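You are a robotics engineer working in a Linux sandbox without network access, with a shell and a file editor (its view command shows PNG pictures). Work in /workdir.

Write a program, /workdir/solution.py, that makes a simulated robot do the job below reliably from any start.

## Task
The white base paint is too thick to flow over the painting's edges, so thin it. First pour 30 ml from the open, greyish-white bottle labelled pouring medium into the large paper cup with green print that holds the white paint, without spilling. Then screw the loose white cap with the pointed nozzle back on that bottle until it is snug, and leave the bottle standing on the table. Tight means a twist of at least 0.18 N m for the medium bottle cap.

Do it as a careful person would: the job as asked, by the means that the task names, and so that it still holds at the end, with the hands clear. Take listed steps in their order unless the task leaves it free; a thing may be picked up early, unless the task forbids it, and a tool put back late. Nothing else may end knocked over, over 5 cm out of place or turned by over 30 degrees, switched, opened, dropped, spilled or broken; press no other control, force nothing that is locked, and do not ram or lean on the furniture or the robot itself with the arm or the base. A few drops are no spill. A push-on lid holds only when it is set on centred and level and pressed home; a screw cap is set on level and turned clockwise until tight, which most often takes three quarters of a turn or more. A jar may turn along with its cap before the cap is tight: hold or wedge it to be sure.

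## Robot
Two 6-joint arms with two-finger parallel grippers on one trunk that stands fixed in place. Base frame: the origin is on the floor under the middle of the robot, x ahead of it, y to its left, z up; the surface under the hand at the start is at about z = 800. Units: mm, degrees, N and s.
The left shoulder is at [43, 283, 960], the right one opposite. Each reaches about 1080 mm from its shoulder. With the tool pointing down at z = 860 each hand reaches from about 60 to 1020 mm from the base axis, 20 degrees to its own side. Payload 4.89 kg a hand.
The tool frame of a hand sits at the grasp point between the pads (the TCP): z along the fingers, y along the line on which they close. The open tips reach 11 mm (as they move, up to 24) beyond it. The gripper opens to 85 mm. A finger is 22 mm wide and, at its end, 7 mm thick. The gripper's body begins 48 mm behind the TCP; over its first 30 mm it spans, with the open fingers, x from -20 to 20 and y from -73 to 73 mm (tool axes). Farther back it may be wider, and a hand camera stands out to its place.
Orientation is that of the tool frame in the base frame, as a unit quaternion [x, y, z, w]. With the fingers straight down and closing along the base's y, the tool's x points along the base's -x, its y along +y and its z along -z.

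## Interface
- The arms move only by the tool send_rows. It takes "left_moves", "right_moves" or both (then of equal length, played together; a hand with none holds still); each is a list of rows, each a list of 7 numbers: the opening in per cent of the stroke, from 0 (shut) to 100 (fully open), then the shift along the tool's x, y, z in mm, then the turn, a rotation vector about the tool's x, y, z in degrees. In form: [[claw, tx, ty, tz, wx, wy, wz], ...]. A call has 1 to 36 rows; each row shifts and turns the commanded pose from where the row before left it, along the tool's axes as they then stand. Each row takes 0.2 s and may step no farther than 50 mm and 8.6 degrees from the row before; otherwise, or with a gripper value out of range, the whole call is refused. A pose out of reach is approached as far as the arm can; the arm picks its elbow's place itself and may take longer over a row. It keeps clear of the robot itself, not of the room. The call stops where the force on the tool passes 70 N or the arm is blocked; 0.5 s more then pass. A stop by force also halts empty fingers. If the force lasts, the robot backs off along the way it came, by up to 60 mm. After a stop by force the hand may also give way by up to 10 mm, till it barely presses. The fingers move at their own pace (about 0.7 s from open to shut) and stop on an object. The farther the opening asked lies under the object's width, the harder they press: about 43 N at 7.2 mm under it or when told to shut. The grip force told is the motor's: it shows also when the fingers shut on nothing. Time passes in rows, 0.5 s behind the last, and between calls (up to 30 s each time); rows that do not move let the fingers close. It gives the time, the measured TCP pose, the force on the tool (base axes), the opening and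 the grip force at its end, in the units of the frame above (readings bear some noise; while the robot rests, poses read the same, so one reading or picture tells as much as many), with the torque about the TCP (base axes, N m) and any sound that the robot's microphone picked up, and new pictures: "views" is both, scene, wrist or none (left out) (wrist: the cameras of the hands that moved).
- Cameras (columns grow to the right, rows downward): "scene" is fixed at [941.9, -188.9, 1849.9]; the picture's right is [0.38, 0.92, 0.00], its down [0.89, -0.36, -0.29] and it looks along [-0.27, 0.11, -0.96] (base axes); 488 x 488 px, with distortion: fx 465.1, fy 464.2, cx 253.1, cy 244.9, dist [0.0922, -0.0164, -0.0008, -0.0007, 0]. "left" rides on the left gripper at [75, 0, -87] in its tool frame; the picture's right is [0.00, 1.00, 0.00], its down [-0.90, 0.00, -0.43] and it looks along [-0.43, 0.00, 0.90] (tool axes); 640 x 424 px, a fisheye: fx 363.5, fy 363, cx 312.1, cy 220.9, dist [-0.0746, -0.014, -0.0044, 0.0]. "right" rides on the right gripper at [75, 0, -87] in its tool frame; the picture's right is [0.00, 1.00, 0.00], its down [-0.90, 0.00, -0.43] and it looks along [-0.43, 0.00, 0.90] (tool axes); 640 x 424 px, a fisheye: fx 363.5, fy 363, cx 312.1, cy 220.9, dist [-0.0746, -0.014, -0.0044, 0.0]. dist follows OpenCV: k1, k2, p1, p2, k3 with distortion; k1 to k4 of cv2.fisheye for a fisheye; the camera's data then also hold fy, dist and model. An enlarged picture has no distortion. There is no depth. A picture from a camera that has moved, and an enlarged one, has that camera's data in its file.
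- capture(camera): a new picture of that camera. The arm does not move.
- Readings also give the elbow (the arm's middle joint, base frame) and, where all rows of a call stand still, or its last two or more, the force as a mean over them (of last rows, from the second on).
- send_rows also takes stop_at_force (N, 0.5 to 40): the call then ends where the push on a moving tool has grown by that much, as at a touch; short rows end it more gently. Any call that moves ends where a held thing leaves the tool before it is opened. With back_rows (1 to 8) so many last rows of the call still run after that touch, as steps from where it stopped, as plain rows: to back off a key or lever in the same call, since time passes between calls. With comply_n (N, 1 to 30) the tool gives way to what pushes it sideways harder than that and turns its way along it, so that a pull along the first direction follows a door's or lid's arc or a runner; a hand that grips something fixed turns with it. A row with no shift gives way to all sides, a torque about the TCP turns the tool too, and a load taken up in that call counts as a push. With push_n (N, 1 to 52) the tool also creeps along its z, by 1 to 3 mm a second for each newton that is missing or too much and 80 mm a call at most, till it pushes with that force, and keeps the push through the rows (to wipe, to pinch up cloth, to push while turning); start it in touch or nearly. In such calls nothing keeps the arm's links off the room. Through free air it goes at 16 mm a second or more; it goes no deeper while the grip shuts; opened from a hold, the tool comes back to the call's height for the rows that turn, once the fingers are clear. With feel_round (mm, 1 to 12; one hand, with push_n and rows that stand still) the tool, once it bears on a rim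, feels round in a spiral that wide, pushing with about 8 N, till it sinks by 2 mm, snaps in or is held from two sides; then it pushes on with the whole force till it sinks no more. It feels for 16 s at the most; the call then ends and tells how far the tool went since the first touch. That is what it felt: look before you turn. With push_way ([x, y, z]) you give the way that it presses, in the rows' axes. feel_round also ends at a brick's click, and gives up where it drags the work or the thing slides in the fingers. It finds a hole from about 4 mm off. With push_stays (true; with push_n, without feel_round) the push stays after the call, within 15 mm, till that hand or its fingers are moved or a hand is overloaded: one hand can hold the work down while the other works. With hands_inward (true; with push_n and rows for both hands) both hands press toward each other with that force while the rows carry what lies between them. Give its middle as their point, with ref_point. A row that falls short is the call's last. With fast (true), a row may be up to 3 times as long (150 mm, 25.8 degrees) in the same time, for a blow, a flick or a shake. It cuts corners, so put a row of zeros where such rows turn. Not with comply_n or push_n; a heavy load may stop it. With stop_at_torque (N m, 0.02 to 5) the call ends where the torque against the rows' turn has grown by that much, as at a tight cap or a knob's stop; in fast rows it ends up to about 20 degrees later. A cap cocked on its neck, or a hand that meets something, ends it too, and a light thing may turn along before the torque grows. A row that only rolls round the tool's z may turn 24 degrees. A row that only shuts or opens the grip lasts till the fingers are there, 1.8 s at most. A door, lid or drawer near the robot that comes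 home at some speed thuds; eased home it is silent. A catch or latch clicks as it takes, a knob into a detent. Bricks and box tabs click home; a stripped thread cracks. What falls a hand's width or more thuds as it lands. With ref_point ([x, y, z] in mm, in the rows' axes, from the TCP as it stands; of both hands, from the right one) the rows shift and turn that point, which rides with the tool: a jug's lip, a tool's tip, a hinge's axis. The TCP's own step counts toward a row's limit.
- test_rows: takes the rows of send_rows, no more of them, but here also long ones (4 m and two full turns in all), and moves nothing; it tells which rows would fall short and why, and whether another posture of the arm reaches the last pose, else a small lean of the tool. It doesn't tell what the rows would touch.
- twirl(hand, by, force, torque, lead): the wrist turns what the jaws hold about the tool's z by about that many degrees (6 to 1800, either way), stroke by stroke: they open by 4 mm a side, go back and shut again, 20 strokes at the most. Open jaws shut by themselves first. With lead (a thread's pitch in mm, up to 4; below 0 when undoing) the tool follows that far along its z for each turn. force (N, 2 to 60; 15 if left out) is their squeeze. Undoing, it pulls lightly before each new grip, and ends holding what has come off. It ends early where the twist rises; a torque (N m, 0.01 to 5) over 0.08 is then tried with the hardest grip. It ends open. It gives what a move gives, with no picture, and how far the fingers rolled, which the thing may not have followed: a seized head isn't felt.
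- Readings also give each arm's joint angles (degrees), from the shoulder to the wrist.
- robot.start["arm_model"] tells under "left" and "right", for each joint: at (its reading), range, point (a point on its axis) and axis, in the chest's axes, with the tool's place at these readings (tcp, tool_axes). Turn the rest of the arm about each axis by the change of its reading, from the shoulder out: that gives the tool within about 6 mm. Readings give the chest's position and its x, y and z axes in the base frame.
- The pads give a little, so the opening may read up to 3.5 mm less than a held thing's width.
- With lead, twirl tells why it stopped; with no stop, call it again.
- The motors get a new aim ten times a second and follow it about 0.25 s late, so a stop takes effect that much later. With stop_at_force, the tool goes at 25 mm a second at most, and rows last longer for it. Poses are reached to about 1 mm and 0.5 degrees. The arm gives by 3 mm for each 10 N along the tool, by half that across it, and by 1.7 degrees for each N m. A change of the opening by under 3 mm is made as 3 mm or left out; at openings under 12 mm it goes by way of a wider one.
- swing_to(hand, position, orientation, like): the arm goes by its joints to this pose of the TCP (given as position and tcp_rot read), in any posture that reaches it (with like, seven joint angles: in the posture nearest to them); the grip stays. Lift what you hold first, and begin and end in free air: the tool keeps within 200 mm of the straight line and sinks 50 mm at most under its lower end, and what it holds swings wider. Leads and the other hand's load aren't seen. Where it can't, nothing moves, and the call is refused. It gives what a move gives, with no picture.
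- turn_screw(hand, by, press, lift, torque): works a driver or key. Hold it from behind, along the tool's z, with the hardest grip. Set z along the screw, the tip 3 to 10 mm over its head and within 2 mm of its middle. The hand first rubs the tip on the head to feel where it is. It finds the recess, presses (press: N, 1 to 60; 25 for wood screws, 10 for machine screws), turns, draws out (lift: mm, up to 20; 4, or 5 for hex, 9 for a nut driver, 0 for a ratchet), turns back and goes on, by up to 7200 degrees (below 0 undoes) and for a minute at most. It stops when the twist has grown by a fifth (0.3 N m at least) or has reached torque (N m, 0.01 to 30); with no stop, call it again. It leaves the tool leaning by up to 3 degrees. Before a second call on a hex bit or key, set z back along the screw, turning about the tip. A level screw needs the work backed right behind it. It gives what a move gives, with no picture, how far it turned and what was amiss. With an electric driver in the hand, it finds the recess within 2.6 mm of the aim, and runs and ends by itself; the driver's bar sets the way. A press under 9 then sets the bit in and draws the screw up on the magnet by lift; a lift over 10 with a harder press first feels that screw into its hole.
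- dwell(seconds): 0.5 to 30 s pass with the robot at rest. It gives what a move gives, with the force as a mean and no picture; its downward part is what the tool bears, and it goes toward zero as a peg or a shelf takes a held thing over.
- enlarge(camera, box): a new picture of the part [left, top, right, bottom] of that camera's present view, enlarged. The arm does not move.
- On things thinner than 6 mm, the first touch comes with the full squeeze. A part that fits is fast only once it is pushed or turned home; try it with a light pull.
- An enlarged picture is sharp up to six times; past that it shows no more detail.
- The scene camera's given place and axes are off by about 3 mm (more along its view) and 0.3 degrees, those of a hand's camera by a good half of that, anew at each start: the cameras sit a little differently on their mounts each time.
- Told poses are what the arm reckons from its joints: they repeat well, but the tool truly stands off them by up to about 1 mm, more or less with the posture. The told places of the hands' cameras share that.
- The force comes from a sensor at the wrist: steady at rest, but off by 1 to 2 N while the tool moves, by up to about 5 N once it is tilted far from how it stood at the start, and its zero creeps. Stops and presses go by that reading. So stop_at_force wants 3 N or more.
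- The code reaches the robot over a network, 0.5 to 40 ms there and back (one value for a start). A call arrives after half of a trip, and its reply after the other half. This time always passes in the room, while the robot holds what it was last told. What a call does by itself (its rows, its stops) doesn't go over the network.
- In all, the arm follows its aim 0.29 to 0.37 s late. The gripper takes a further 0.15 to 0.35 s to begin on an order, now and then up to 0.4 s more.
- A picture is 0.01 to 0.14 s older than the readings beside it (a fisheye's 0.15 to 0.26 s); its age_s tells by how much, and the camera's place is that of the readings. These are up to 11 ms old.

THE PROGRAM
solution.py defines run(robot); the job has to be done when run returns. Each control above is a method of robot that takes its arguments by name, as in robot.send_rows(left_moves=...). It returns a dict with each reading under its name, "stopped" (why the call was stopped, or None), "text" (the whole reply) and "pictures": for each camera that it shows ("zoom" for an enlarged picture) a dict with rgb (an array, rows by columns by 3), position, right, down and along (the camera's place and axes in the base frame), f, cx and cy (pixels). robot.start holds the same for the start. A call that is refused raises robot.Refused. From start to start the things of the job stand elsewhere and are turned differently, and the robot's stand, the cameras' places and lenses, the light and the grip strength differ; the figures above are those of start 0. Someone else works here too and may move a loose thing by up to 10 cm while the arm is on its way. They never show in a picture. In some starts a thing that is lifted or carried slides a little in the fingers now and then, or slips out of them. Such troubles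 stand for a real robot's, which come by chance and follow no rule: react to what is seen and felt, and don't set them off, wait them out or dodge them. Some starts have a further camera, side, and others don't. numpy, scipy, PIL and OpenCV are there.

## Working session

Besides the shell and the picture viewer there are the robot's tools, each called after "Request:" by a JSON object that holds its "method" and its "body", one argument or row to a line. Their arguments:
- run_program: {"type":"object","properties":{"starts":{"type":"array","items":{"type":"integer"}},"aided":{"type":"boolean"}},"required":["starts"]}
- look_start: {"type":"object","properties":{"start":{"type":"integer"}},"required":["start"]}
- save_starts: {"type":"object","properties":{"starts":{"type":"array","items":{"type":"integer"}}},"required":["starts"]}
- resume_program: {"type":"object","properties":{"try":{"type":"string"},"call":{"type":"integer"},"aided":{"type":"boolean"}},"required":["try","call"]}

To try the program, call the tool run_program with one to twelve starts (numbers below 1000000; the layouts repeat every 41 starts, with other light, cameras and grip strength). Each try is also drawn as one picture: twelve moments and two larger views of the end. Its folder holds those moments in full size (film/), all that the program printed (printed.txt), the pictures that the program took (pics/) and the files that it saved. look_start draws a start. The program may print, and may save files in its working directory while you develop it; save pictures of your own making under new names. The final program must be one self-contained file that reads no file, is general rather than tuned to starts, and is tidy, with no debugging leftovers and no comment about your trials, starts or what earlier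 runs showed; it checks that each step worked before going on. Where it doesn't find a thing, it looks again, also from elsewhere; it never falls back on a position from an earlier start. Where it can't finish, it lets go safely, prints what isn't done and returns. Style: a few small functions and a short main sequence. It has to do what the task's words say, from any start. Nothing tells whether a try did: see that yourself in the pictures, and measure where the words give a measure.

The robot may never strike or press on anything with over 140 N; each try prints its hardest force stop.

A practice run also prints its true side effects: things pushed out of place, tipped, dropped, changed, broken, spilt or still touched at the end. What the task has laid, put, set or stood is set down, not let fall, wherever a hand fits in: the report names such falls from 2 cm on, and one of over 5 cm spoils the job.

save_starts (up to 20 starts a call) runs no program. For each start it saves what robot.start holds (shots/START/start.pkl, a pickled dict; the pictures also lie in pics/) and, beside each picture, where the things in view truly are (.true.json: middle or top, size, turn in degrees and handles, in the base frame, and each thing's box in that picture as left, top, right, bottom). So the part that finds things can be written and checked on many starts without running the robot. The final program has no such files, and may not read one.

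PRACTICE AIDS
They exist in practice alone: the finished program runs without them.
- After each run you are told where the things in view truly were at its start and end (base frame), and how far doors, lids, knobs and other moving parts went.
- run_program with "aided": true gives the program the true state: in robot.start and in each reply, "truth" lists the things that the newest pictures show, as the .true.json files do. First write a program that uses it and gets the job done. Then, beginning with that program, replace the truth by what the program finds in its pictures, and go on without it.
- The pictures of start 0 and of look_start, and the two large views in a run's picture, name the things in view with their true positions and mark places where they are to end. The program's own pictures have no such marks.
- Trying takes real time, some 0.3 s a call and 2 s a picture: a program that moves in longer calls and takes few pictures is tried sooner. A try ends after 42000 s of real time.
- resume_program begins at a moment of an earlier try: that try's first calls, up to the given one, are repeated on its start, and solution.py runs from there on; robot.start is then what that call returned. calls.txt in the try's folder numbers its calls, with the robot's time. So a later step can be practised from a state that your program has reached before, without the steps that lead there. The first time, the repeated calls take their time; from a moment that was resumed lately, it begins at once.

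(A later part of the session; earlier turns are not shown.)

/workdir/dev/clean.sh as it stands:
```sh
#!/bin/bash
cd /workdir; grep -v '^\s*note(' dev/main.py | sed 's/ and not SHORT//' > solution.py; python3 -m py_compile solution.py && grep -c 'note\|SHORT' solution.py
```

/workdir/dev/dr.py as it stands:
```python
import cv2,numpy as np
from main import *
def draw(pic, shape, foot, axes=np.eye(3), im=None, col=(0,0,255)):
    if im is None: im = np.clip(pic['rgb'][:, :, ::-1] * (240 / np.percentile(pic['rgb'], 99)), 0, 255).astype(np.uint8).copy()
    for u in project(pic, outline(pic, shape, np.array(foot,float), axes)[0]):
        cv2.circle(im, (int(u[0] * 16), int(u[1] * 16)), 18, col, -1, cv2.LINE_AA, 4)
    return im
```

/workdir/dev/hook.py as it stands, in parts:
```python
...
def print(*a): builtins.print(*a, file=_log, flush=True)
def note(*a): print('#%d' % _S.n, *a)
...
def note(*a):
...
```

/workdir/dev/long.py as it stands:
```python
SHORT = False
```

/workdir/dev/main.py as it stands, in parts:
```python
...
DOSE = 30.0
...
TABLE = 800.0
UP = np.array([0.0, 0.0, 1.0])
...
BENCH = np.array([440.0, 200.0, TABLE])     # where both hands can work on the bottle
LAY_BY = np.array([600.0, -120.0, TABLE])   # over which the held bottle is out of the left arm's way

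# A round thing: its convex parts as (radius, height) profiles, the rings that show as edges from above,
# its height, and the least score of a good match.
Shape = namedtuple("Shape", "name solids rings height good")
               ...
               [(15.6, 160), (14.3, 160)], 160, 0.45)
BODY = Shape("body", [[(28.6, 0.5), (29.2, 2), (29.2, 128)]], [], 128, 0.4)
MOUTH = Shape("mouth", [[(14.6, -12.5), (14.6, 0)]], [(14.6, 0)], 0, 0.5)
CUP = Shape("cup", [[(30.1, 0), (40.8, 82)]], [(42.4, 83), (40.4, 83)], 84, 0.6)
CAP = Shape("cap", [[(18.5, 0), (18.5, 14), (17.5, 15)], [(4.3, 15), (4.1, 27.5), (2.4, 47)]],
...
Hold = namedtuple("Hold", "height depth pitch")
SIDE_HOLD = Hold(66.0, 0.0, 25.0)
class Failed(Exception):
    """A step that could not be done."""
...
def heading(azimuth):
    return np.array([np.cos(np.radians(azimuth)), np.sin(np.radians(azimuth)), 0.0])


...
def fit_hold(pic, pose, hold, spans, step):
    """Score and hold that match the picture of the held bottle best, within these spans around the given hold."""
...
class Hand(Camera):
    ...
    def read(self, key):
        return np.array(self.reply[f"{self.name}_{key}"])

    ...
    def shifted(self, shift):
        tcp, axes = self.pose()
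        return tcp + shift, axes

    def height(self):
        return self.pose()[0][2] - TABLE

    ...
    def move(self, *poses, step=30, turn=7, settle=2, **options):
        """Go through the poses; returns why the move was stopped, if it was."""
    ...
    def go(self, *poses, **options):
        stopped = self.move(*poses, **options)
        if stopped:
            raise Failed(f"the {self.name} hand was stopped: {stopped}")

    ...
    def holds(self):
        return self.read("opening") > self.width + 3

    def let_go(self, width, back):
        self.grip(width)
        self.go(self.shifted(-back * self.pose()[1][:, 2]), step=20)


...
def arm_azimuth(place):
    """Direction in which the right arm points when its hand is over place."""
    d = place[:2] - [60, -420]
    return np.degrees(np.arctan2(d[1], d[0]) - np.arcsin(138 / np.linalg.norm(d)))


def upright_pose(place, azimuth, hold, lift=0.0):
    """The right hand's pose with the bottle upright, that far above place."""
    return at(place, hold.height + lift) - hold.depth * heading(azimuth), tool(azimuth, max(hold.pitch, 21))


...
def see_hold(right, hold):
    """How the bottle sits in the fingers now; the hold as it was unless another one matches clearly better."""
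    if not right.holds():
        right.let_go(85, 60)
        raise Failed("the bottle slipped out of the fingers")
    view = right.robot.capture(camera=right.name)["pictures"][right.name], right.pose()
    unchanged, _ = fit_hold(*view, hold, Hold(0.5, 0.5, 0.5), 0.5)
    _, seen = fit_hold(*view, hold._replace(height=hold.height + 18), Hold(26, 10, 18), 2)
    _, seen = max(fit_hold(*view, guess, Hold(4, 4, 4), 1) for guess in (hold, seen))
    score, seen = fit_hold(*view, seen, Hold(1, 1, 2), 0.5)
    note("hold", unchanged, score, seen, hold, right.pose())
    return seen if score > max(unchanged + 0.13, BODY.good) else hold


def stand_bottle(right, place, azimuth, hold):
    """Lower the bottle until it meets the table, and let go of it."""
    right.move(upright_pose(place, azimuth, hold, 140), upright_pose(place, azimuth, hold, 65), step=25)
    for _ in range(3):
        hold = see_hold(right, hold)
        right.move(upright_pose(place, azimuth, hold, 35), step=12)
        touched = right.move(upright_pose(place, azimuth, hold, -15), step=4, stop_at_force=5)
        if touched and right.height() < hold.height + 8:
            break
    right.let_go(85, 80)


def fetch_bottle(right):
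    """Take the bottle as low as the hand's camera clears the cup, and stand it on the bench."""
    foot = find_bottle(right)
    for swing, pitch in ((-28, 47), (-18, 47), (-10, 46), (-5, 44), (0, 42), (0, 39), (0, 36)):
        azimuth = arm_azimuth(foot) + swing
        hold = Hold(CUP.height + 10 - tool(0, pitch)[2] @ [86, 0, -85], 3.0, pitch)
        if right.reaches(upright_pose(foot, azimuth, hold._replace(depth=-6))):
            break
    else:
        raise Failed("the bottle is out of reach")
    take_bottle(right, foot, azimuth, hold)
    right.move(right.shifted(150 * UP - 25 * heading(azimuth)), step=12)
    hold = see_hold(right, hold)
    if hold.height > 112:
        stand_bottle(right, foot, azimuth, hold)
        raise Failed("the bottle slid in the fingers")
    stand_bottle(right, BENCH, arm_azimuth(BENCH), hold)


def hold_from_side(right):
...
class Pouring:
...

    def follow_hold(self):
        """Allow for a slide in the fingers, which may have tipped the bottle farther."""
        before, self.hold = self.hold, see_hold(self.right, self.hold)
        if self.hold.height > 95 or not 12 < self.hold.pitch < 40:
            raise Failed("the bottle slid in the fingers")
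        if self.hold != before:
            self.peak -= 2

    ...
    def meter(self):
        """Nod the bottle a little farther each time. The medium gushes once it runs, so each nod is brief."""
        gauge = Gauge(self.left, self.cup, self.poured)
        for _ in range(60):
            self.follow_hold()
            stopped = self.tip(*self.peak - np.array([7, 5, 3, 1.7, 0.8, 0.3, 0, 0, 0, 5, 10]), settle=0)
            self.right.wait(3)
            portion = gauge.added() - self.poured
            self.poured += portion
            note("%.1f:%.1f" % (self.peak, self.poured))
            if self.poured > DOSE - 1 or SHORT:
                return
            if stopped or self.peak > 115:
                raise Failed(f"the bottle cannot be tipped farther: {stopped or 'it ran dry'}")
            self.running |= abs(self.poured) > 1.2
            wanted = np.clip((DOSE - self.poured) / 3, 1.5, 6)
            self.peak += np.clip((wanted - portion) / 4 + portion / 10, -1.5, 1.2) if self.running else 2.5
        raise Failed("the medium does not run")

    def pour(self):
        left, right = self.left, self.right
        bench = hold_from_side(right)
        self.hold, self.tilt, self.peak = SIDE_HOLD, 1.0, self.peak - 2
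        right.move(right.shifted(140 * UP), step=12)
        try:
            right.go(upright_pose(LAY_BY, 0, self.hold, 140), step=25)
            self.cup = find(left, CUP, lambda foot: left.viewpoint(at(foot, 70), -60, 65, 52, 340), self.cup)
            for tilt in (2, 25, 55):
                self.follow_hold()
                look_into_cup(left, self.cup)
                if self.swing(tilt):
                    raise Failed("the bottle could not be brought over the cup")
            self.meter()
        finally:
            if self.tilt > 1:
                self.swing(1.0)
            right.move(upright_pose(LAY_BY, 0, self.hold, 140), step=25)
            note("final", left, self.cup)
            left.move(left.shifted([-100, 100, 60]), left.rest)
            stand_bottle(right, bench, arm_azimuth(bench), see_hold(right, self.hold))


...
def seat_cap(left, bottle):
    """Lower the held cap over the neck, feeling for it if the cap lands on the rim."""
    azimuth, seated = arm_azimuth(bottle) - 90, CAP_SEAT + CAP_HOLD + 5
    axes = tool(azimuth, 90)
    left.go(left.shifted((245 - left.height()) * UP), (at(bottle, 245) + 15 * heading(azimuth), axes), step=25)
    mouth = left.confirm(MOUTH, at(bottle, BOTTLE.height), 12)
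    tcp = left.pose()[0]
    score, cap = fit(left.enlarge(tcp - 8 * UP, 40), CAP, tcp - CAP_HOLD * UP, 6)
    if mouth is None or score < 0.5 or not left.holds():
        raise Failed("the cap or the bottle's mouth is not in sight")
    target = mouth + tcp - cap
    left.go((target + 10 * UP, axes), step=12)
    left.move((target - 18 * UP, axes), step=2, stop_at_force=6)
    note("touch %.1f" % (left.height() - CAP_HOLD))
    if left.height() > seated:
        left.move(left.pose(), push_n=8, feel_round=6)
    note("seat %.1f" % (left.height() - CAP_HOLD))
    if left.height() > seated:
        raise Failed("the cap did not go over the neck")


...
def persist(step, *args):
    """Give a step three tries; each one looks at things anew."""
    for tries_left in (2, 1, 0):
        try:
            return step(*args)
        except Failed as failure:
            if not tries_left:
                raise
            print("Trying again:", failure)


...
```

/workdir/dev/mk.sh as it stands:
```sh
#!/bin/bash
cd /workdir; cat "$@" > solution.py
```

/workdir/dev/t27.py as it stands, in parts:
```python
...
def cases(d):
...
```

View /workdir/v/b.png

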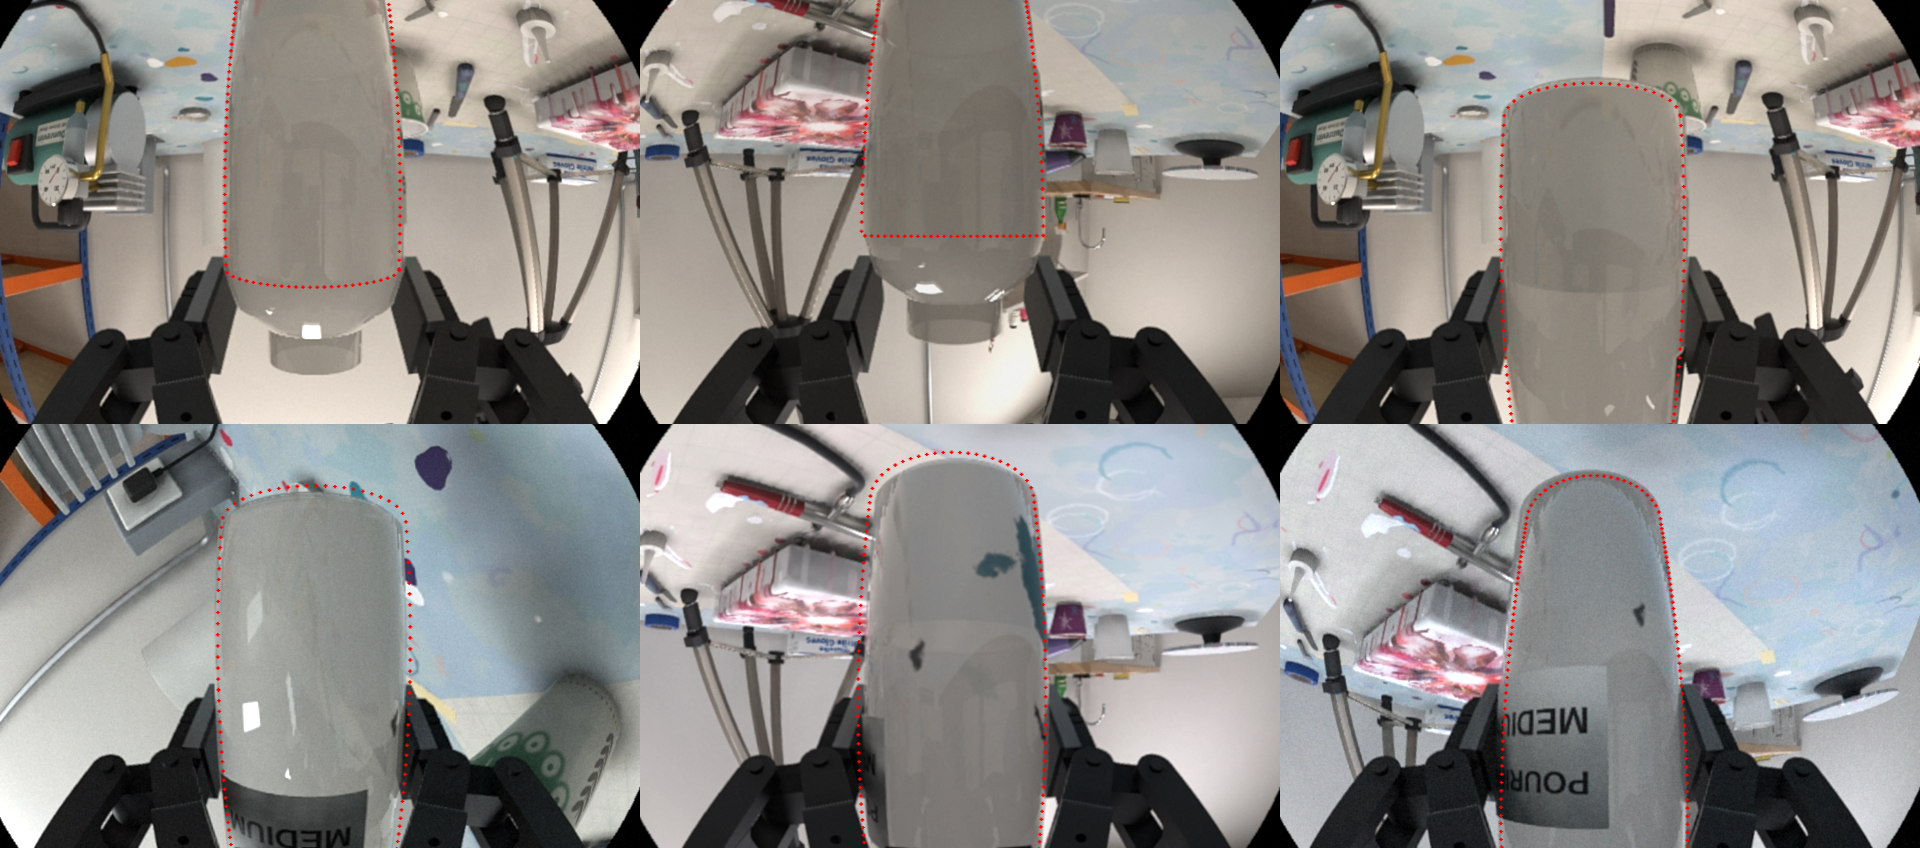

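```bash
cd /workdir/dev; cat > t28.py <<'EOF'
from t27 import *
import main
from multiprocessing import Pool
main.BODY=Shape('body',[[(28.6,.5),(29.2,2),(29.2,128),(26,141),(16,149)],[(14.6,148),(14.6,160)]],[],160,.4)
def job(d):
    out=[]; t=time.process_time(); n=0; S=[]
    for k,view,hold,true in cases(d):
        n+=1
        u=fit_hold(*view,hold,Hold(.5,.5,.5),.5)[0]
        _,seen=fit_hold(*view,hold._replace(height=108),Hold(50,10,18),2)
        _,seen=max(fit_hold(*view,g,Hold(4,4,4),1) for g in (hold,seen))
        sc,seen=fit_hold(*view,seen,Hold(1,1,2),.5); S.append(sc)
        res=seen if sc>max(u+.13,.4) else hold
        if abs(seen.height-true.height)>5 or res is seen: out.append('#%s u%.2f s%.2f (%.0f %.0f %.0f) was %.0f true %.0f%s'%(k,u,sc,*seen,hold.height,true.height,' USED' if res is seen else ''))
    return d[8:]+' n%d %.2fs min %.2f\n    '%(n,(time.process_time()-t)/n,min(S))+'\n    '.join(out)
with Pool(2) as P:
    for r in P.map(job,['../runs/'+x for x in ('023_start19','021_start18','023_start18','023_start22','023_start25','021_start10')]): print(r)
EOF
time OMP_NUM_THREADS=1 python3 t28.py
```

```text
023_start19 n38 1.07s min 0.64
    #28 u0.69 s0.94 (97 2 48) was 90 true 97 USED
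    #60 u0.24 s0.79 (145 1 32) was 66 true 142 USED
    #65 u0.34 s0.70 (155 6 26) was 115 true 154 USED
    #68 u0.45 s0.72 (155 6 26) was 126 true 153 USED
    #71 u0.43 s0.64 (155 7 26) was 126 true 153 USED
    #98 u0.40 s0.73 (72 -0 30) was 66 true 72 USED
    #122 u0.61 s0.80 (75 -1 33) was 72 true 75 USED
    #170 u0.58 s0.84 (78 5 23) was 77 true 76 USED
    #208 u0.49 s0.73 (83 5 22) was 78 true 83 USED
021_start18 n26 1.10s min 0.67
    
023_start18 n26 1.03s min 0.64
    #60 u0.65 s0.78 (62 1 24) was 66 true 66 USED
023_start22 n25 1.06s min 0.60
    #26 u0.32 s0.94 (121 13 46) was 90 true 121 USED
    #57 u0.55 s0.83 (91 8 46) was 90 true 92 USED
    #59 u0.57 s0.94 (103 3 50) was 90 true 104 USED
    #91 u0.66 s0.79 (68 -0 28) was 66 true 70 USED
    #97 u0.45 s0.60 (68 1 26) was 66 true 70 USED
    #129 u0.38 s0.73 (74 2 33) was 69 true 74 USED
    #169 u0.68 s0.84 (75 4 30) was 74 true 76 USED
    #171 u0.42 s0.76 (91 15 32) was 74 true 84 USED
023_start25 n23 1.11s min 0.60
    #26 u0.77 s0.92 (88 0 46) was 90 true 92 USED
    #60 u0.45 s0.67 (66 -5 28) was 66 true 67 USED
021_start10 n27 1.11s min 0.60
    #28 u0.79 s0.99 (89 4 47) was 90 true 92 USED
    #156 u0.48 s0.72 (75 -0 27) was 70 true 76 USED
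real	1m37.578s
user	2m43.279s
sys	0m15.161s
```

```bash
cd /workdir/dev; cp main.py main_v4.py; python3 - <<'EOF'
s=open('main.py').read()
def rep(a,b):
    global s
    assert s.count(a)==1,(s.count(a),a)
    s=s.replace(a,b)
rep('''BODY = Shape("body", [[(28.6, 0.5), (29.2, 2), (29.2, 128)]], [], 128, 0.4)
MOUTH = Shape("mouth", [[(14.6, -12.5), (14.6, 0)]], [(14.6, 0)], 0, 0.5)
''','''BODY = Shape("body", [[(28.6, 0.5), (29.2, 2), (29.2, 128), (26, 141), (16, 149)], [(14.6, 148), (14.6, 160)]],
             [], 160, 0.4)
MOUTH = Shape("mouth", [[(29.6, -34), (29.6, -32), (26, -19), (16, -11)], [(14.6, -12.5), (14.6, 0)]],
              [(14.6, 0)], 0, 0.5)
''')
rep('''    _, seen = fit_hold(*view, hold._replace(height=hold.height + 18), Hold(26, 10, 18), 2)
''','''    _, seen = fit_hold(*view, hold._replace(height=108), Hold(50, 10, 18), 2)
''')
rep('''max(unchanged + 0.13, BODY.good)''','''max(unchanged + 0.12, BODY.good)''')
rep('''    """Lower the bottle until it meets the table, and let go of it."""
    right.move(upright_pose(place, azimuth, hold, 140), upright_pose(place, azimuth, hold, 65), step=25)
    for _ in range(3):
        hold = see_hold(right, hold)
        right.move(upright_pose(place, azimuth, hold, 35), step=12)
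        touched = right.move(upright_pose(place, azimuth, hold, -15), step=4, stop_at_force=5)
        if touched and right.height() < hold.height + 8:
            break
    right.let_go(85, 80)
''','''    """Lower the bottle, which hangs over place, until it meets the table, and let go of it."""
    for _ in range(3):
        hold = see_hold(right, hold)
        right.move(upright_pose(place, azimuth, hold, 35), step=15)
        hold = see_hold(right, hold)
        touched = right.move(upright_pose(place, azimuth, hold, -15), step=4, stop_at_force=5)
        if touched and right.height() < hold.height + 8:
            break
    right.let_go(85, 80)


def lift_bottle(right, foot, azimuth, hold, back=0.0):
    """Returns the hold in the air. A bottle that has slid far in the fingers is put down again."""
    right.move(right.shifted(CARRY * UP - back * heading(azimuth)), step=12)
    seen = see_hold(right, hold)
    if seen.height > hold.height + 20:
        stand_bottle(right, foot, azimuth, seen)
        raise Failed("the bottle slid in the fingers")
    return seen


def carry_bottle(right, place, azimuth, hold):
    return right.move(upright_pose(place, azimuth, hold, CARRY), step=25)
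''')
rep('''    right.move(right.shifted(150 * UP - 25 * heading(azimuth)), step=12)
    hold = see_hold(right, hold)
    if hold.height > 112:
        stand_bottle(right, foot, azimuth, hold)
        raise Failed("the bottle slid in the fingers")
    stand_bottle(right, BENCH, arm_azimuth(BENCH), hold)
''','''    hold = lift_bottle(right, foot, azimuth, hold, back=25)
    carry_bottle(right, BENCH, arm_azimuth(BENCH), hold)
    stand_bottle(right, BENCH, arm_azimuth(BENCH), hold)
''')
rep('''        left, right = self.left, self.right
        bench = hold_from_side(right)
        self.hold, self.tilt, self.peak = SIDE_HOLD, 1.0, self.peak - 2
        right.move(right.shifted(140 * UP), step=12)
        try:
            right.go(upright_pose(LAY_BY, 0, self.hold, 140), step=25)
            self.cup''','''        left, right = self.left, self.right
        if self.done():
            return
        bench = hold_from_side(right)
        self.hold = lift_bottle(right, bench, arm_azimuth(bench), SIDE_HOLD)
        self.tilt, self.peak = 1.0, self.peak - 2
        try:
            carry_bottle(right, LAY_BY, 0, self.hold)
            self.cup''')
rep('''            right.move(upright_pose(LAY_BY, 0, self.hold, 140), step=25)
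            note("final", left, self.cup)
            left.move(left.shifted([-100, 100, 60]), left.rest)
            stand_bottle(right, bench, arm_azimuth(bench), see_hold(right, self.hold))
''','''            carry_bottle(right, LAY_BY, 0, self.hold)
            note("final", left, self.cup)
            left.move(left.shifted([-100, 100, 60]), left.rest)
            self.hold = see_hold(right, self.hold)
            carry_bottle(right, bench, arm_azimuth(bench), self.hold)
            stand_bottle(right, bench, arm_azimuth(bench), self.hold)
''')
rep('''            if self.poured > DOSE - 1 or SHORT:''','''            if self.done() or SHORT:''')
rep('''    def follow_hold(self):''','''    def done(self):
        return self.poured > DOSE - 1

    def follow_hold(self):''')
rep('''LAY_BY = np.array([600.0, -120.0, TABLE])   # over which the held bottle is out of the left arm's way
''','''LAY_BY = np.array([600.0, -120.0, TABLE])   # over which the held bottle is out of the left arm's way
CARRY = 145.0                               # the carried bottle's foot over the table
''')
rep('''    """Give a step three tries; each one looks at things anew."""
    for tries_left in (2, 1, 0):''','''    """Give a step four tries; each one looks at things anew."""
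    for tries_left in (3, 2, 1, 0):''')
rep('''score < 0.5 or not left.holds()''','''score < 0.4 or not left.holds()''')
rep('''def carry_bottle(right, place, azimuth, hold):
    return right.move(''','''def carry_bottle(right, place, azimuth, hold):
    right.move(''')
open('main.py','w').write(s)
EOF
sed -i 's/u + .13/u + .12/' hook.py; sed -i 's/ and not SHORT/ or SHORT/' clean.sh; ./mk.sh dev/main.py dev/long.py dev/hook.py; cd ..; python3 -m py_compile solution.py; wc -l dev/main.py; cat dev/clean.sh
```

```text
638 dev/main.py
#!/bin/bash
cd /workdir; grep -v '^\s*note(' dev/main.py | sed 's/ or SHORT//' > solution.py; python3 -m py_compile solution.py && grep -c 'note\|SHORT' solution.py
```

Request:
{"method": "run_program", "body": {
  "starts": [20,26,27,28,29,30,31,32],
  "aided": true
}}

```text
start 20: the program ran to its end; ended at 320 s after 196 calls; force stops 0; side effects: none; picture: runs/024_start20/film.png
truly, at the start (base frame, mm): pouring medium bottle middle [1005.0, -42.0, 880.0], turned -80.0 degrees; large white paint cup middle [865.0, -39.0, 842.0], turned -90.0 degrees; pressure knob middle [769.0, -352.0, 968.0], turned to 120.0 degrees (shut 0.0, open 240.0); air hose middle [541.0, -266.0, 804.0]; crumpled paper towel middle [643.0, -121.0, 808.0]; painting spatula middle [674.0, -25.0, 807.0], turned -9.0 degrees; stir stick middle [746.0, -105.0, 801.0], turned 2.0 degrees; airbrush middle [560.0, 209.0, 806.0], turned 82.0 degrees; compressor switch middle [783.0, -485.0, 893.0], turned to 14.0 degrees (shut 14.0, open -14.0); air compressor middle [821.0, -430.0, 897.0], turned -90.0 degrees; medium bottle cap middle [700.0, 70.0, 823.0], turned -90.0 degrees
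truly, at the end (base frame, mm): pouring medium bottle middle [440.0, 201.0, 880.0], turned -25.0 degrees; large white paint cup middle [865.0, -39.0, 842.0], turned -90.0 degrees; turquoise paint bottle cap middle [400.0, -580.0, 944.0], turned -68.0 degrees; medium bottle cap middle [440.0, 201.0, 972.0], turned -24.0 degrees; yellow paint bottle cap middle [290.0, -580.0, 944.0], turned -89.0 degrees; air hose middle [541.0, -266.0, 804.0]; small empty cup middle [250.0, -310.0, 827.0], turned -90.0 degrees; pressure knob middle [769.0, -352.0, 968.0], turned to 120.0 degrees (shut 0.0, open 240.0); kitchen scale middle [325.0, -440.0, 809.0], turned -90.0 degrees; turquoise paint bottle middle [400.0, -580.0, 874.0], turned -68.0 degrees; navy paint cup middle [632.0, 563.0, 827.0], turned -90.0 degrees; salmon paint cup middle [597.0, 650.0, 827.0], turned -90.0 degrees; yellow paint bottle middle [290.0, -580.0, 874.0], turned -89.0 degrees; kitchen scale tare button middle [239.0, -495.0, 819.0], slid to -0.0 (shut 0.0, open 2.0)
truly, parts that move: pressure knob turns from 0 (shut) to 240 (open) degrees: 120 at the start, 120 to 120 on the way, 120 at the end; compressor switch turns from 14 (shut) to -14 (open) degrees: 14 at the start, 14 to 14 on the way, 14 at the end; kitchen scale tare button slides from 0 (shut) to 2 (open) mm: -0 at the start, -0 to -0 on the way, -0 at the end; first leg lock turns from 0 (shut) to 70 (open) degrees: -0 at the start, -0 to -0 on the way, -0 at the end; first tripod leg slides from 0 (shut) to 180 (open) mm: -0 at the start, -0 to -0 on the way, -0 at the end; airbrush trigger slides from 0 (shut) to 4 (open) mm: -0 at the start, -0 to -0 on the way, -0 at the end; bleed valve slides from 0 (shut) to 4 (open) mm: -0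 at the start, -0 to -0 on the way, -0 at the end

start 26: the program ran to its end; ended at 353 s after 209 calls; force stops 0; side effects: none; picture: runs/024_start26/film.png
truly, at the start (base frame, mm): pouring medium bottle middle [1005.0, -69.0, 880.0], turned -91.0 degrees; large white paint cup middle [855.0, -33.0, 842.0], turned 148.0 degrees; air hose middle [541.0, -266.0, 804.0]; pressure knob middle [769.0, -352.0, 968.0], turned to 120.0 degrees (shut 0.0, open 240.0); airbrush middle [560.0, 209.0, 806.0], turned 82.0 degrees; turquoise paint bottle cap middle [400.0, -580.0, 944.0], turned -68.0 degrees; crumpled paper towel middle [643.0, -121.0, 808.0]; small empty cup middle [250.0, -310.0, 827.0], turned -90.0 degrees; kitchen scale middle [325.0, -440.0, 809.0], turned -90.0 degrees; bleed valve middle [769.0, -352.0, 864.0], slid to -0.0 (shut 0.0, open 4.0); yellow paint bottle cap middle [290.0, -580.0, 944.0], turned -89.0 degrees; turquoise paint bottle middle [400.0, -580.0, 874.0], turned -68.0 degrees; medium bottle cap middle [700.0, 70.0, 823.0], turned -90.0 degrees; wet painting middle [768.0, 321.0, 826.0], turned -96.0 degrees; compressor switch middle [783.0, -485.0, 893.0], turned to 14.0 degrees (shut 14.0, open -14.0); painting spatula middle [674.0, -25.0, 807.0], turned -9.0 degrees
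truly, at the end (base frame, mm): pouring medium bottle middle [437.0, 200.0, 880.0], turned -29.0 degrees; large white paint cup middle [855.0, -33.0, 842.0], turned 148.0 degrees; turquoise paint bottle cap middle [400.0, -580.0, 944.0], turned -68.0 degrees; medium bottle cap middle [437.0, 200.0, 972.0], turned -19.0 degrees; yellow paint bottle cap middle [290.0, -580.0, 944.0], turned -89.0 degrees; air hose middle [541.0, -266.0, 804.0]; small empty cup middle [250.0, -310.0, 827.0], turned -90.0 degrees; pressure knob middle [769.0, -352.0, 968.0], turned to 120.0 degrees (shut 0.0, open 240.0); kitchen scale middle [325.0, -440.0, 809.0], turned -90.0 degrees; turquoise paint bottle middle [400.0, -580.0, 874.0], turned -68.0 degrees; navy paint cup middle [632.0, 563.0, 827.0], turned -90.0 degrees; salmon paint cup middle [597.0, 650.0, 827.0], turned -90.0 degrees; yellow paint bottle middle [290.0, -580.0, 874.0], turned -89.0 degrees; kitchen scale tare button middle [239.0, -495.0, 819.0], slid to -0.0 (shut 0.0, open 2.0)
truly, parts that move: pressure knob turns from 0 (shut) to 240 (open) degrees: 120 at the start, 120 to 120 on the way, 120 at the end; bleed valve slides from 0 (shut) to 4 (open) mm: -0 at the start, -0 to -0 on the way, -0 at the end; compressor switch turns from 14 (shut) to -14 (open) degrees: 14 at the start, 14 to 14 on the way, 14 at the end; kitchen scale tare button slides from 0 (shut) to 2 (open) mm: -0 at the start, -0 to -0 on the way, -0 at the end; first leg lock turns from 0 (shut) to 70 (open) degrees: -0 at the start, -0 to -0 on the way, -0 at the end; first tripod leg slides from 0 (shut) to 180 (open) mm: -0 at the start, -0 to -0 on the way, -0 at the end; airbrush trigger slides from 0 (shut) to 4 (open) mm: -0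 at the start, -0 to -0 on the way, -0 at the end

start 27: the program ran to its end; ended at 339 s after 201 calls; force stops 0; side effects: none; picture: runs/024_start27/film.png
truly, at the start (base frame, mm): pouring medium bottle middle [991.0, -135.0, 880.0], turned -21.0 degrees; large white paint cup middle [850.0, -76.0, 842.0], turned 90.0 degrees; pressure knob middle [769.0, -402.0, 968.0], turned to 120.0 degrees (shut 0.0, open 240.0); bleed valve middle [769.0, -402.0, 864.0], slid to -0.0 (shut 0.0, open 4.0); airbrush middle [560.0, 159.0, 806.0], turned 82.0 degrees; airbrush trigger middle [593.0, 165.0, 807.0], slid to -0.0 (shut 0.0, open 4.0); compressor switch middle [783.0, -535.0, 893.0], turned to 14.0 degrees (shut 14.0, open -14.0); air hose middle [541.0, -316.0, 804.0]; air compressor middle [821.0, -480.0, 897.0], turned -90.0 degrees; turquoise paint bottle cap middle [400.0, -630.0, 944.0], turned -68.0 degrees; medium bottle cap middle [700.0, 20.0, 823.0], turned -90.0 degrees; crumpled paper towel middle [643.0, -171.0, 808.0]; wet painting middle [768.0, 271.0, 826.0], turned -96.0 degrees; painting spatula middle [674.0, -75.0, 807.0], turned -9.0 degrees; turquoise paint bottle middle [400.0, -630.0, 874.0], turned -68.0 degrees; stir stick middle [746.0, -155.0, 801.0], turned 2.0 degrees
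truly, at the end (base frame, mm): pouring medium bottle middle [441.0, 196.0, 880.0], turned 46.0 degrees; large white paint cup middle [850.0, -76.0, 842.0], turned 90.0 degrees; medium bottle cap middle [441.0, 196.0, 972.0], turned -19.0 degrees; turquoise paint bottle cap middle [400.0, -630.0, 944.0], turned -68.0 degrees; air hose middle [541.0, -316.0, 804.0]; small empty cup middle [250.0, -360.0, 827.0], turned -90.0 degrees; pressure knob middle [769.0, -402.0, 968.0], turned to 120.0 degrees (shut 0.0, open 240.0); salmon paint cup middle [597.0, 600.0, 827.0], turned -90.0 degrees; navy paint cup middle [632.0, 513.0, 827.0], turned -90.0 degrees; yellow paint bottle cap middle [290.0, -630.0, 944.0], turned -89.0 degrees; kitchen scale middle [325.0, -490.0, 809.0], turned -90.0 degrees; turquoise paint bottle middle [400.0, -630.0, 874.0], turned -68.0 degrees
truly, parts that move: pressure knob turns from 0 (shut) to 240 (open) degrees: 120 at the start, 120 to 120 on the way, 120 at the end; bleed valve slides from 0 (shut) to 4 (open) mm: -0 at the start, -0 to -0 on the way, -0 at the end; airbrush trigger slides from 0 (shut) to 4 (open) mm: -0 at the start, -0 to -0 on the way, -0 at the end; compressor switch turns from 14 (shut) to -14 (open) degrees: 14 at the start, 14 to 14 on the way, 14 at the end; first leg lock turns from 0 (shut) to 70 (open) degrees: -0 at the start, -0 to -0 on the way, -0 at the end; first tripod leg slides from 0 (shut) to 180 (open) mm: -0 at the start, -0 to -0 on the way, -0 at the end

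start 28: the program ran to its end; ended at 349 s after 205 calls; force stops 0; side effects: none; picture: runs/024_start28/film.png
truly, at the start (base frame, mm): pouring medium bottle middle [984.0, -137.0, 880.0], turned 94.0 degrees; large white paint cup middle [865.0, -89.0, 842.0], turned -90.0 degrees; pressure knob middle [769.0, -402.0, 968.0], turned to 120.0 degrees (shut 0.0, open 240.0); airbrush middle [560.0, 159.0, 806.0], turned 82.0 degrees; air hose middle [541.0, -316.0, 804.0]; crumpled paper towel middle [643.0, -171.0, 808.0]
truly, at the end (base frame, mm): pouring medium bottle middle [442.0, 202.0, 880.0], turned 150.0 degrees; large white paint cup middle [865.0, -89.0, 842.0], turned -90.0 degrees; medium bottle cap middle [442.0, 202.0, 972.0], turned -18.0 degrees; turquoise paint bottle cap middle [400.0, -630.0, 944.0], turned -68.0 degrees; air hose middle [541.0, -316.0, 804.0]; small empty cup middle [250.0, -360.0, 827.0], turned -90.0 degrees; pressure knob middle [769.0, -402.0, 968.0], turned to 120.0 degrees (shut 0.0, open 240.0); salmon paint cup middle [597.0, 600.0, 827.0], turned -90.0 degrees; navy paint cup middle [632.0, 513.0, 827.0], turned -90.0 degrees; yellow paint bottle cap middle [290.0, -630.0, 944.0], turned -89.0 degrees; kitchen scale middle [325.0, -490.0, 809.0], turned -90.0 degrees; turquoise paint bottle middle [400.0, -630.0, 874.0], turned -68.0 degrees
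truly, parts that move: pressure knob turns from 0 (shut) to 240 (open) degrees: 120 at the start, 120 to 120 on the way, 120 at the end; first leg lock turns from 0 (shut) to 70 (open) degrees: -0 at the start, -0 to -0 on the way, -0 at the end; first tripod leg slides from 0 (shut) to 180 (open) mm: -0 at the start, -0 to -0 on the way, -0 at the end; airbrush trigger slides from 0 (shut) to 4 (open) mm: -0 at the start, -0 to -0 on the way, -0 at the end; bleed valve slides from 0 (shut) to 4 (open) mm: -0 at the start, -0 to -0 on the way, -0 at the end; compressor switch turns from 14 (shut) to -14 (open) degrees: 14 at the start, 14 to 14 on the way, 14 at the end

start 29: the program ran to its end; ended at 69 s after 87 calls; force stops 0; side effects: none; picture: runs/024_start29/film.png
truly, at the start (base frame, mm): pouring medium bottle middle [934.0, 16.0, 880.0], turned -114.0 degrees; large white paint cup middle [832.0, 13.0, 842.0], turned -10.0 degrees; pressure knob middle [769.0, -302.0, 968.0], turned to 120.0 degrees (shut 0.0, open 240.0); air hose middle [541.0, -216.0, 804.0]; airbrush middle [560.0, 259.0, 806.0], turned 82.0 degrees; turquoise paint bottle cap middle [400.0, -530.0, 944.0], turned -68.0 degrees; bleed valve middle [769.0, -302.0, 864.0], slid to -0.0 (shut 0.0, open 4.0); crumpled paper towel middle [643.0, -71.0, 808.0]; wet painting middle [768.0, 371.0, 826.0], turned -96.0 degrees; medium bottle cap middle [700.0, 120.0, 823.0], turned -90.0 degrees; small empty cup middle [250.0, -260.0, 827.0], turned -90.0 degrees; kitchen scale middle [325.0, -390.0, 809.0], turned -90.0 degrees; compressor switch middle [783.0, -435.0, 893.0], turned to 14.0 degrees (shut 14.0, open -14.0); yellow paint bottle cap middle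 [290.0, -530.0, 944.0], turned -89.0 degrees; turquoise paint bottle middle [400.0, -530.0, 874.0], turned -68.0 degrees
truly, at the end (base frame, mm): pouring medium bottle middle [934.0, 16.0, 880.0], turned -114.0 degrees; large white paint cup middle [832.0, 13.0, 842.0], turned -10.0 degrees; turquoise paint bottle cap middle [400.0, -530.0, 944.0], turned -68.0 degrees; yellow paint bottle cap middle [290.0, -530.0, 944.0], turned -89.0 degrees; turquoise paint bottle middle [400.0, -530.0, 874.0], turned -68.0 degrees; kitchen scale middle [325.0, -390.0, 809.0], turned -90.0 degrees; pressure knob middle [769.0, -302.0, 968.0], turned to 120.0 degrees (shut 0.0, open 240.0); yellow paint bottle middle [290.0, -530.0, 874.0], turned -89.0 degrees; small empty cup middle [250.0, -260.0, 827.0], turned -90.0 degrees; air hose middle [541.0, -216.0, 804.0]; kitchen scale tare button middle [239.0, -445.0, 819.0], slid to -0.0 (shut 0.0, open 2.0); navy paint cup middle [632.0, 613.0, 827.0], turned -90.0 degrees; salmon paint cup middle [597.0, 700.0, 827.0], turned -90.0 degrees
truly, parts that move: pressure knob turns from 0 (shut) to 240 (open) degrees: 120 at the start, 120 to 120 on the way, 120 at the end; bleed valve slides from 0 (shut) to 4 (open) mm: -0 at the start, -0 to -0 on the way, -0 at the end; compressor switch turns from 14 (shut) to -14 (open) degrees: 14 at the start, 14 to 14 on the way, 14 at the end; kitchen scale tare button slides from 0 (shut) to 2 (open) mm: -0 at the start, -0 to -0 on the way, -0 at the end; first leg lock turns from 0 (shut) to 70 (open) degrees: -0 at the start, -0 to -0 on the way, -0 at the end; first tripod leg slides from 0 (shut) to 180 (open) mm: -0 at the start, -0 to -0 on the way, -0 at the end

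start 30: the program ran to its end; ended at 354 s after 205 calls; force stops 0; side effects: none; picture: runs/024_start30/film.png
truly, at the start (base frame, mm): pouring medium bottle middle [998.0, -27.0, 880.0], turned 117.0 degrees; large white paint cup middle [862.0, -63.0, 842.0], turned 9.0 degrees; pressure knob middle [769.0, -352.0, 968.0], turned to 120.0 degrees (shut 0.0, open 240.0); air hose middle [541.0, -266.0, 804.0]; crumpled paper towel middle [643.0, -121.0, 808.0]; stir stick middle [746.0, -105.0, 801.0], turned 2.0 degrees; compressor switch middle [783.0, -485.0, 893.0], turned to 14.0 degrees (shut 14.0, open -14.0); painting spatula middle [674.0, -25.0, 807.0], turned -9.0 degrees; airbrush middle [560.0, 209.0, 806.0], turned 82.0 degrees; airbrush trigger middle [593.0, 215.0, 807.0], slid to -0.0 (shut 0.0, open 4.0); air compressor middle [821.0, -430.0, 897.0], turned -90.0 degrees; turquoise paint bottle cap middle [400.0, -580.0, 944.0], turned -68.0 degrees; medium bottle cap middle [700.0, 70.0, 823.0], turned -90.0 degrees
truly, at the end (base frame, mm): pouring medium bottle middle [442.0, 205.0, 880.0], turned 177.0 degrees; large white paint cup middle [862.0, -63.0, 842.0], turned 9.0 degrees; medium bottle cap middle [442.0, 205.0, 972.0], turned -18.0 degrees; turquoise paint bottle cap middle [400.0, -580.0, 944.0], turned -68.0 degrees; yellow paint bottle cap middle [290.0, -580.0, 944.0], turned -89.0 degrees; air hose middle [541.0, -266.0, 804.0]; small empty cup middle [250.0, -310.0, 827.0], turned -90.0 degrees; kitchen scale middle [325.0, -440.0, 809.0], turned -90.0 degrees; pressure knob middle [769.0, -352.0, 968.0], turned to 120.0 degrees (shut 0.0, open 240.0); turquoise paint bottle middle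 [400.0, -580.0, 874.0], turned -68.0 degrees; navy paint cup middle [632.0, 563.0, 827.0], turned -90.0 degrees; salmon paint cup middle [597.0, 650.0, 827.0], turned -90.0 degrees; yellow paint bottle middle [290.0, -580.0, 874.0], turned -89.0 degrees; kitchen scale tare button middle [239.0, -495.0, 819.0], slid to -0.0 (shut 0.0, open 2.0)
truly, parts that move: pressure knob turns from 0 (shut) to 240 (open) degrees: 120 at the start, 120 to 120 on the way, 120 at the end; compressor switch turns from 14 (shut) to -14 (open) degrees: 14 at the start, 14 to 14 on the way, 14 at the end; airbrush trigger slides from 0 (shut) to 4 (open) mm: -0 at the start, -0 to -0 on the way, -0 at the end; kitchen scale tare button slides from 0 (shut) to 2 (open) mm: -0 at the start, -0 to -0 on the way, -0 at the end; first leg lock turns from 0 (shut) to 70 (open) degrees: -0 at the start, -0 to -0 on the way, -0 at the end; first tripod leg slides from 0 (shut) to 180 (open) mm: -0 at the start, -0 to -0 on the way, -0 at the end; bleed valve slides from 0 (shut) to 4 (open) mm: -0 at the start, -0 to -0 on the way, -0 at the end

start 31: the program ran to its end; ended at 71 s after 87 calls; force stops 0; side effects: none; picture: runs/024_start31/film.png
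truly, at the start (base frame, mm): pouring medium bottle middle [1016.0, -93.0, 880.0], turned 114.0 degrees; large white paint cup middle [922.0, -70.0, 842.0], turned -87.0 degrees; air hose middle [591.0, -266.0, 804.0]; airbrush middle [610.0, 209.0, 806.0], turned 82.0 degrees; pressure knob middle [819.0, -352.0, 968.0], turned to 120.0 degrees (shut 0.0, open 240.0); small empty cup middle [300.0, -310.0, 827.0], turned -90.0 degrees; crumpled paper towel middle [693.0, -121.0, 808.0]; turquoise paint bottle cap middle [450.0, -580.0, 944.0], turned -68.0 degrees; medium bottle cap middle [750.0, 70.0, 823.0], turned -90.0 degrees; kitchen scale middle [375.0, -440.0, 809.0], turned -90.0 degrees; painting spatula middle [724.0, -25.0, 807.0], turned -9.0 degrees; bleed valve middle [819.0, -352.0, 864.0], slid to -0.0 (shut 0.0, open 4.0); yellow paint bottle cap middle [340.0, -580.0, 944.0], turned -89.0 degrees; turquoise paint bottle middle [450.0, -580.0, 874.0], turned -68.0 degrees; wet painting middle [818.0, 321.0, 826.0], turned -96.0 degrees; stir stick middle [796.0, -105.0, 801.0], turned 2.0 degrees
truly, at the end (base frame, mm): pouring medium bottle middle [1016.0, -93.0, 880.0], turned 114.0 degrees; large white paint cup middle [922.0, -70.0, 842.0], turned -87.0 degrees; turquoise paint bottle cap middle [450.0, -580.0, 944.0], turned -68.0 degrees; yellow paint bottle cap middle [340.0, -580.0, 944.0], turned -89.0 degrees; small empty cup middle [300.0, -310.0, 827.0], turned -90.0 degrees; kitchen scale middle [375.0, -440.0, 809.0], turned -90.0 degrees; turquoise paint bottle middle [450.0, -580.0, 874.0], turned -68.0 degrees; air hose middle [591.0, -266.0, 804.0]; yellow paint bottle middle [340.0, -580.0, 874.0], turned -89.0 degrees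; kitchen scale tare button middle [289.0, -495.0, 819.0], slid to -0.0 (shut 0.0, open 2.0); navy paint cup middle [682.0, 563.0, 827.0], turned -90.0 degrees; pressure knob middle [819.0, -352.0, 968.0], turned to 120.0 degrees (shut 0.0, open 240.0); salmon paint cup middle [647.0, 650.0, 827.0], turned -90.0 degrees
truly, parts that move: pressure knob turns from 0 (shut) to 240 (open) degrees: 120 at the start, 120 to 120 on the way, 120 at the end; bleed valve slides from 0 (shut) to 4 (open) mm: -0 at the start, -0 to -0 on the way, -0 at the end; kitchen scale tare button slides from 0 (shut) to 2 (open) mm: -0 at the start, -0 to -0 on the way, -0 at the end; first leg lock turns from 0 (shut) to 70 (open) degrees: -0 at the start, -0 to -0 on the way, -0 at the end; first tripod leg slides from 0 (shut) to 180 (open) mm: -0 at the start, -0 to -0 on the way, -0 at the end; compressor switch turns from 14 (shut) to -14 (open) degrees: 14 at the start, 14 to 14 on the way, 14 at the end

start 32: the program ran to its end; ended at 351 s after 205 calls; force stops 0; side effects: none; picture: runs/024_start32/film.png
truly, at the start (base frame, mm): pouring medium bottle middle [986.0, -28.0, 880.0], turned -23.0 degrees; large white paint cup middle [865.0, -39.0, 842.0], turned -90.0 degrees; airbrush middle [560.0, 209.0, 806.0], turned 82.0 degrees; medium bottle cap middle [700.0, 70.0, 823.0], turned -90.0 degrees; air hose middle [541.0, -265.0, 804.0]; wet painting middle [768.0, 321.0, 826.0], turned -96.0 degrees
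truly, at the end (base frame, mm): pouring medium bottle middle [441.0, 203.0, 880.0], turned 48.0 degrees; large white paint cup middle [865.0, -39.0, 842.0], turned -90.0 degrees; turquoise paint bottle cap middle [400.0, -580.0, 944.0], turned -68.0 degrees; medium bottle cap middle [441.0, 203.0, 972.0], turned -22.0 degrees; yellow paint bottle cap middle [290.0, -580.0, 944.0], turned -89.0 degrees; air hose middle [541.0, -265.0, 804.0]; small empty cup middle [250.0, -310.0, 827.0], turned -90.0 degrees; pressure knob middle [769.0, -352.0, 968.0], turned to 120.0 degrees (shut 0.0, open 240.0); kitchen scale middle [325.0, -440.0, 809.0], turned -90.0 degrees; turquoise paint bottle middle [400.0, -580.0, 874.0], turned -68.0 degrees; navy paint cup middle [632.0, 563.0, 827.0], turned -90.0 degrees; salmon paint cup middle [597.0, 650.0, 827.0], turned -90.0 degrees; yellow paint bottle middle [290.0, -580.0, 874.0], turned -89.0 degrees; kitchen scale tare button middle [239.0, -495.0, 819.0], slid to -0.0 (shut 0.0, open 2.0)
truly, parts that move: pressure knob turns from 0 (shut) to 240 (open) degrees: 120 at the start, 120 to 120 on the way, 120 at the end; kitchen scale tare button slides from 0 (shut) to 2 (open) mm: -0 at the start, -0 to -0 on the way, -0 at the end; first leg lock turns from 0 (shut) to 70 (open) degrees: -0 at the start, -0 to -0 on the way, -0 at the end; first tripod leg slides from 0 (shut) to 180 (open) mm: -0 at the start, -0 to -0 on the way, -0 at the end; airbrush trigger slides from 0 (shut) to 4 (open) mm: -0 at the start, -0 to -0 on the way, -0 at the end; compressor switch turns from 14 (shut) to -14 (open) degrees: 14 at the start, 14 to 14 on the way, 14 at the end; bleed valve slides from 0 (shut) to 4 (open) mm: -0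 at the start, -0 to -0 on the way, -0 at the end
```

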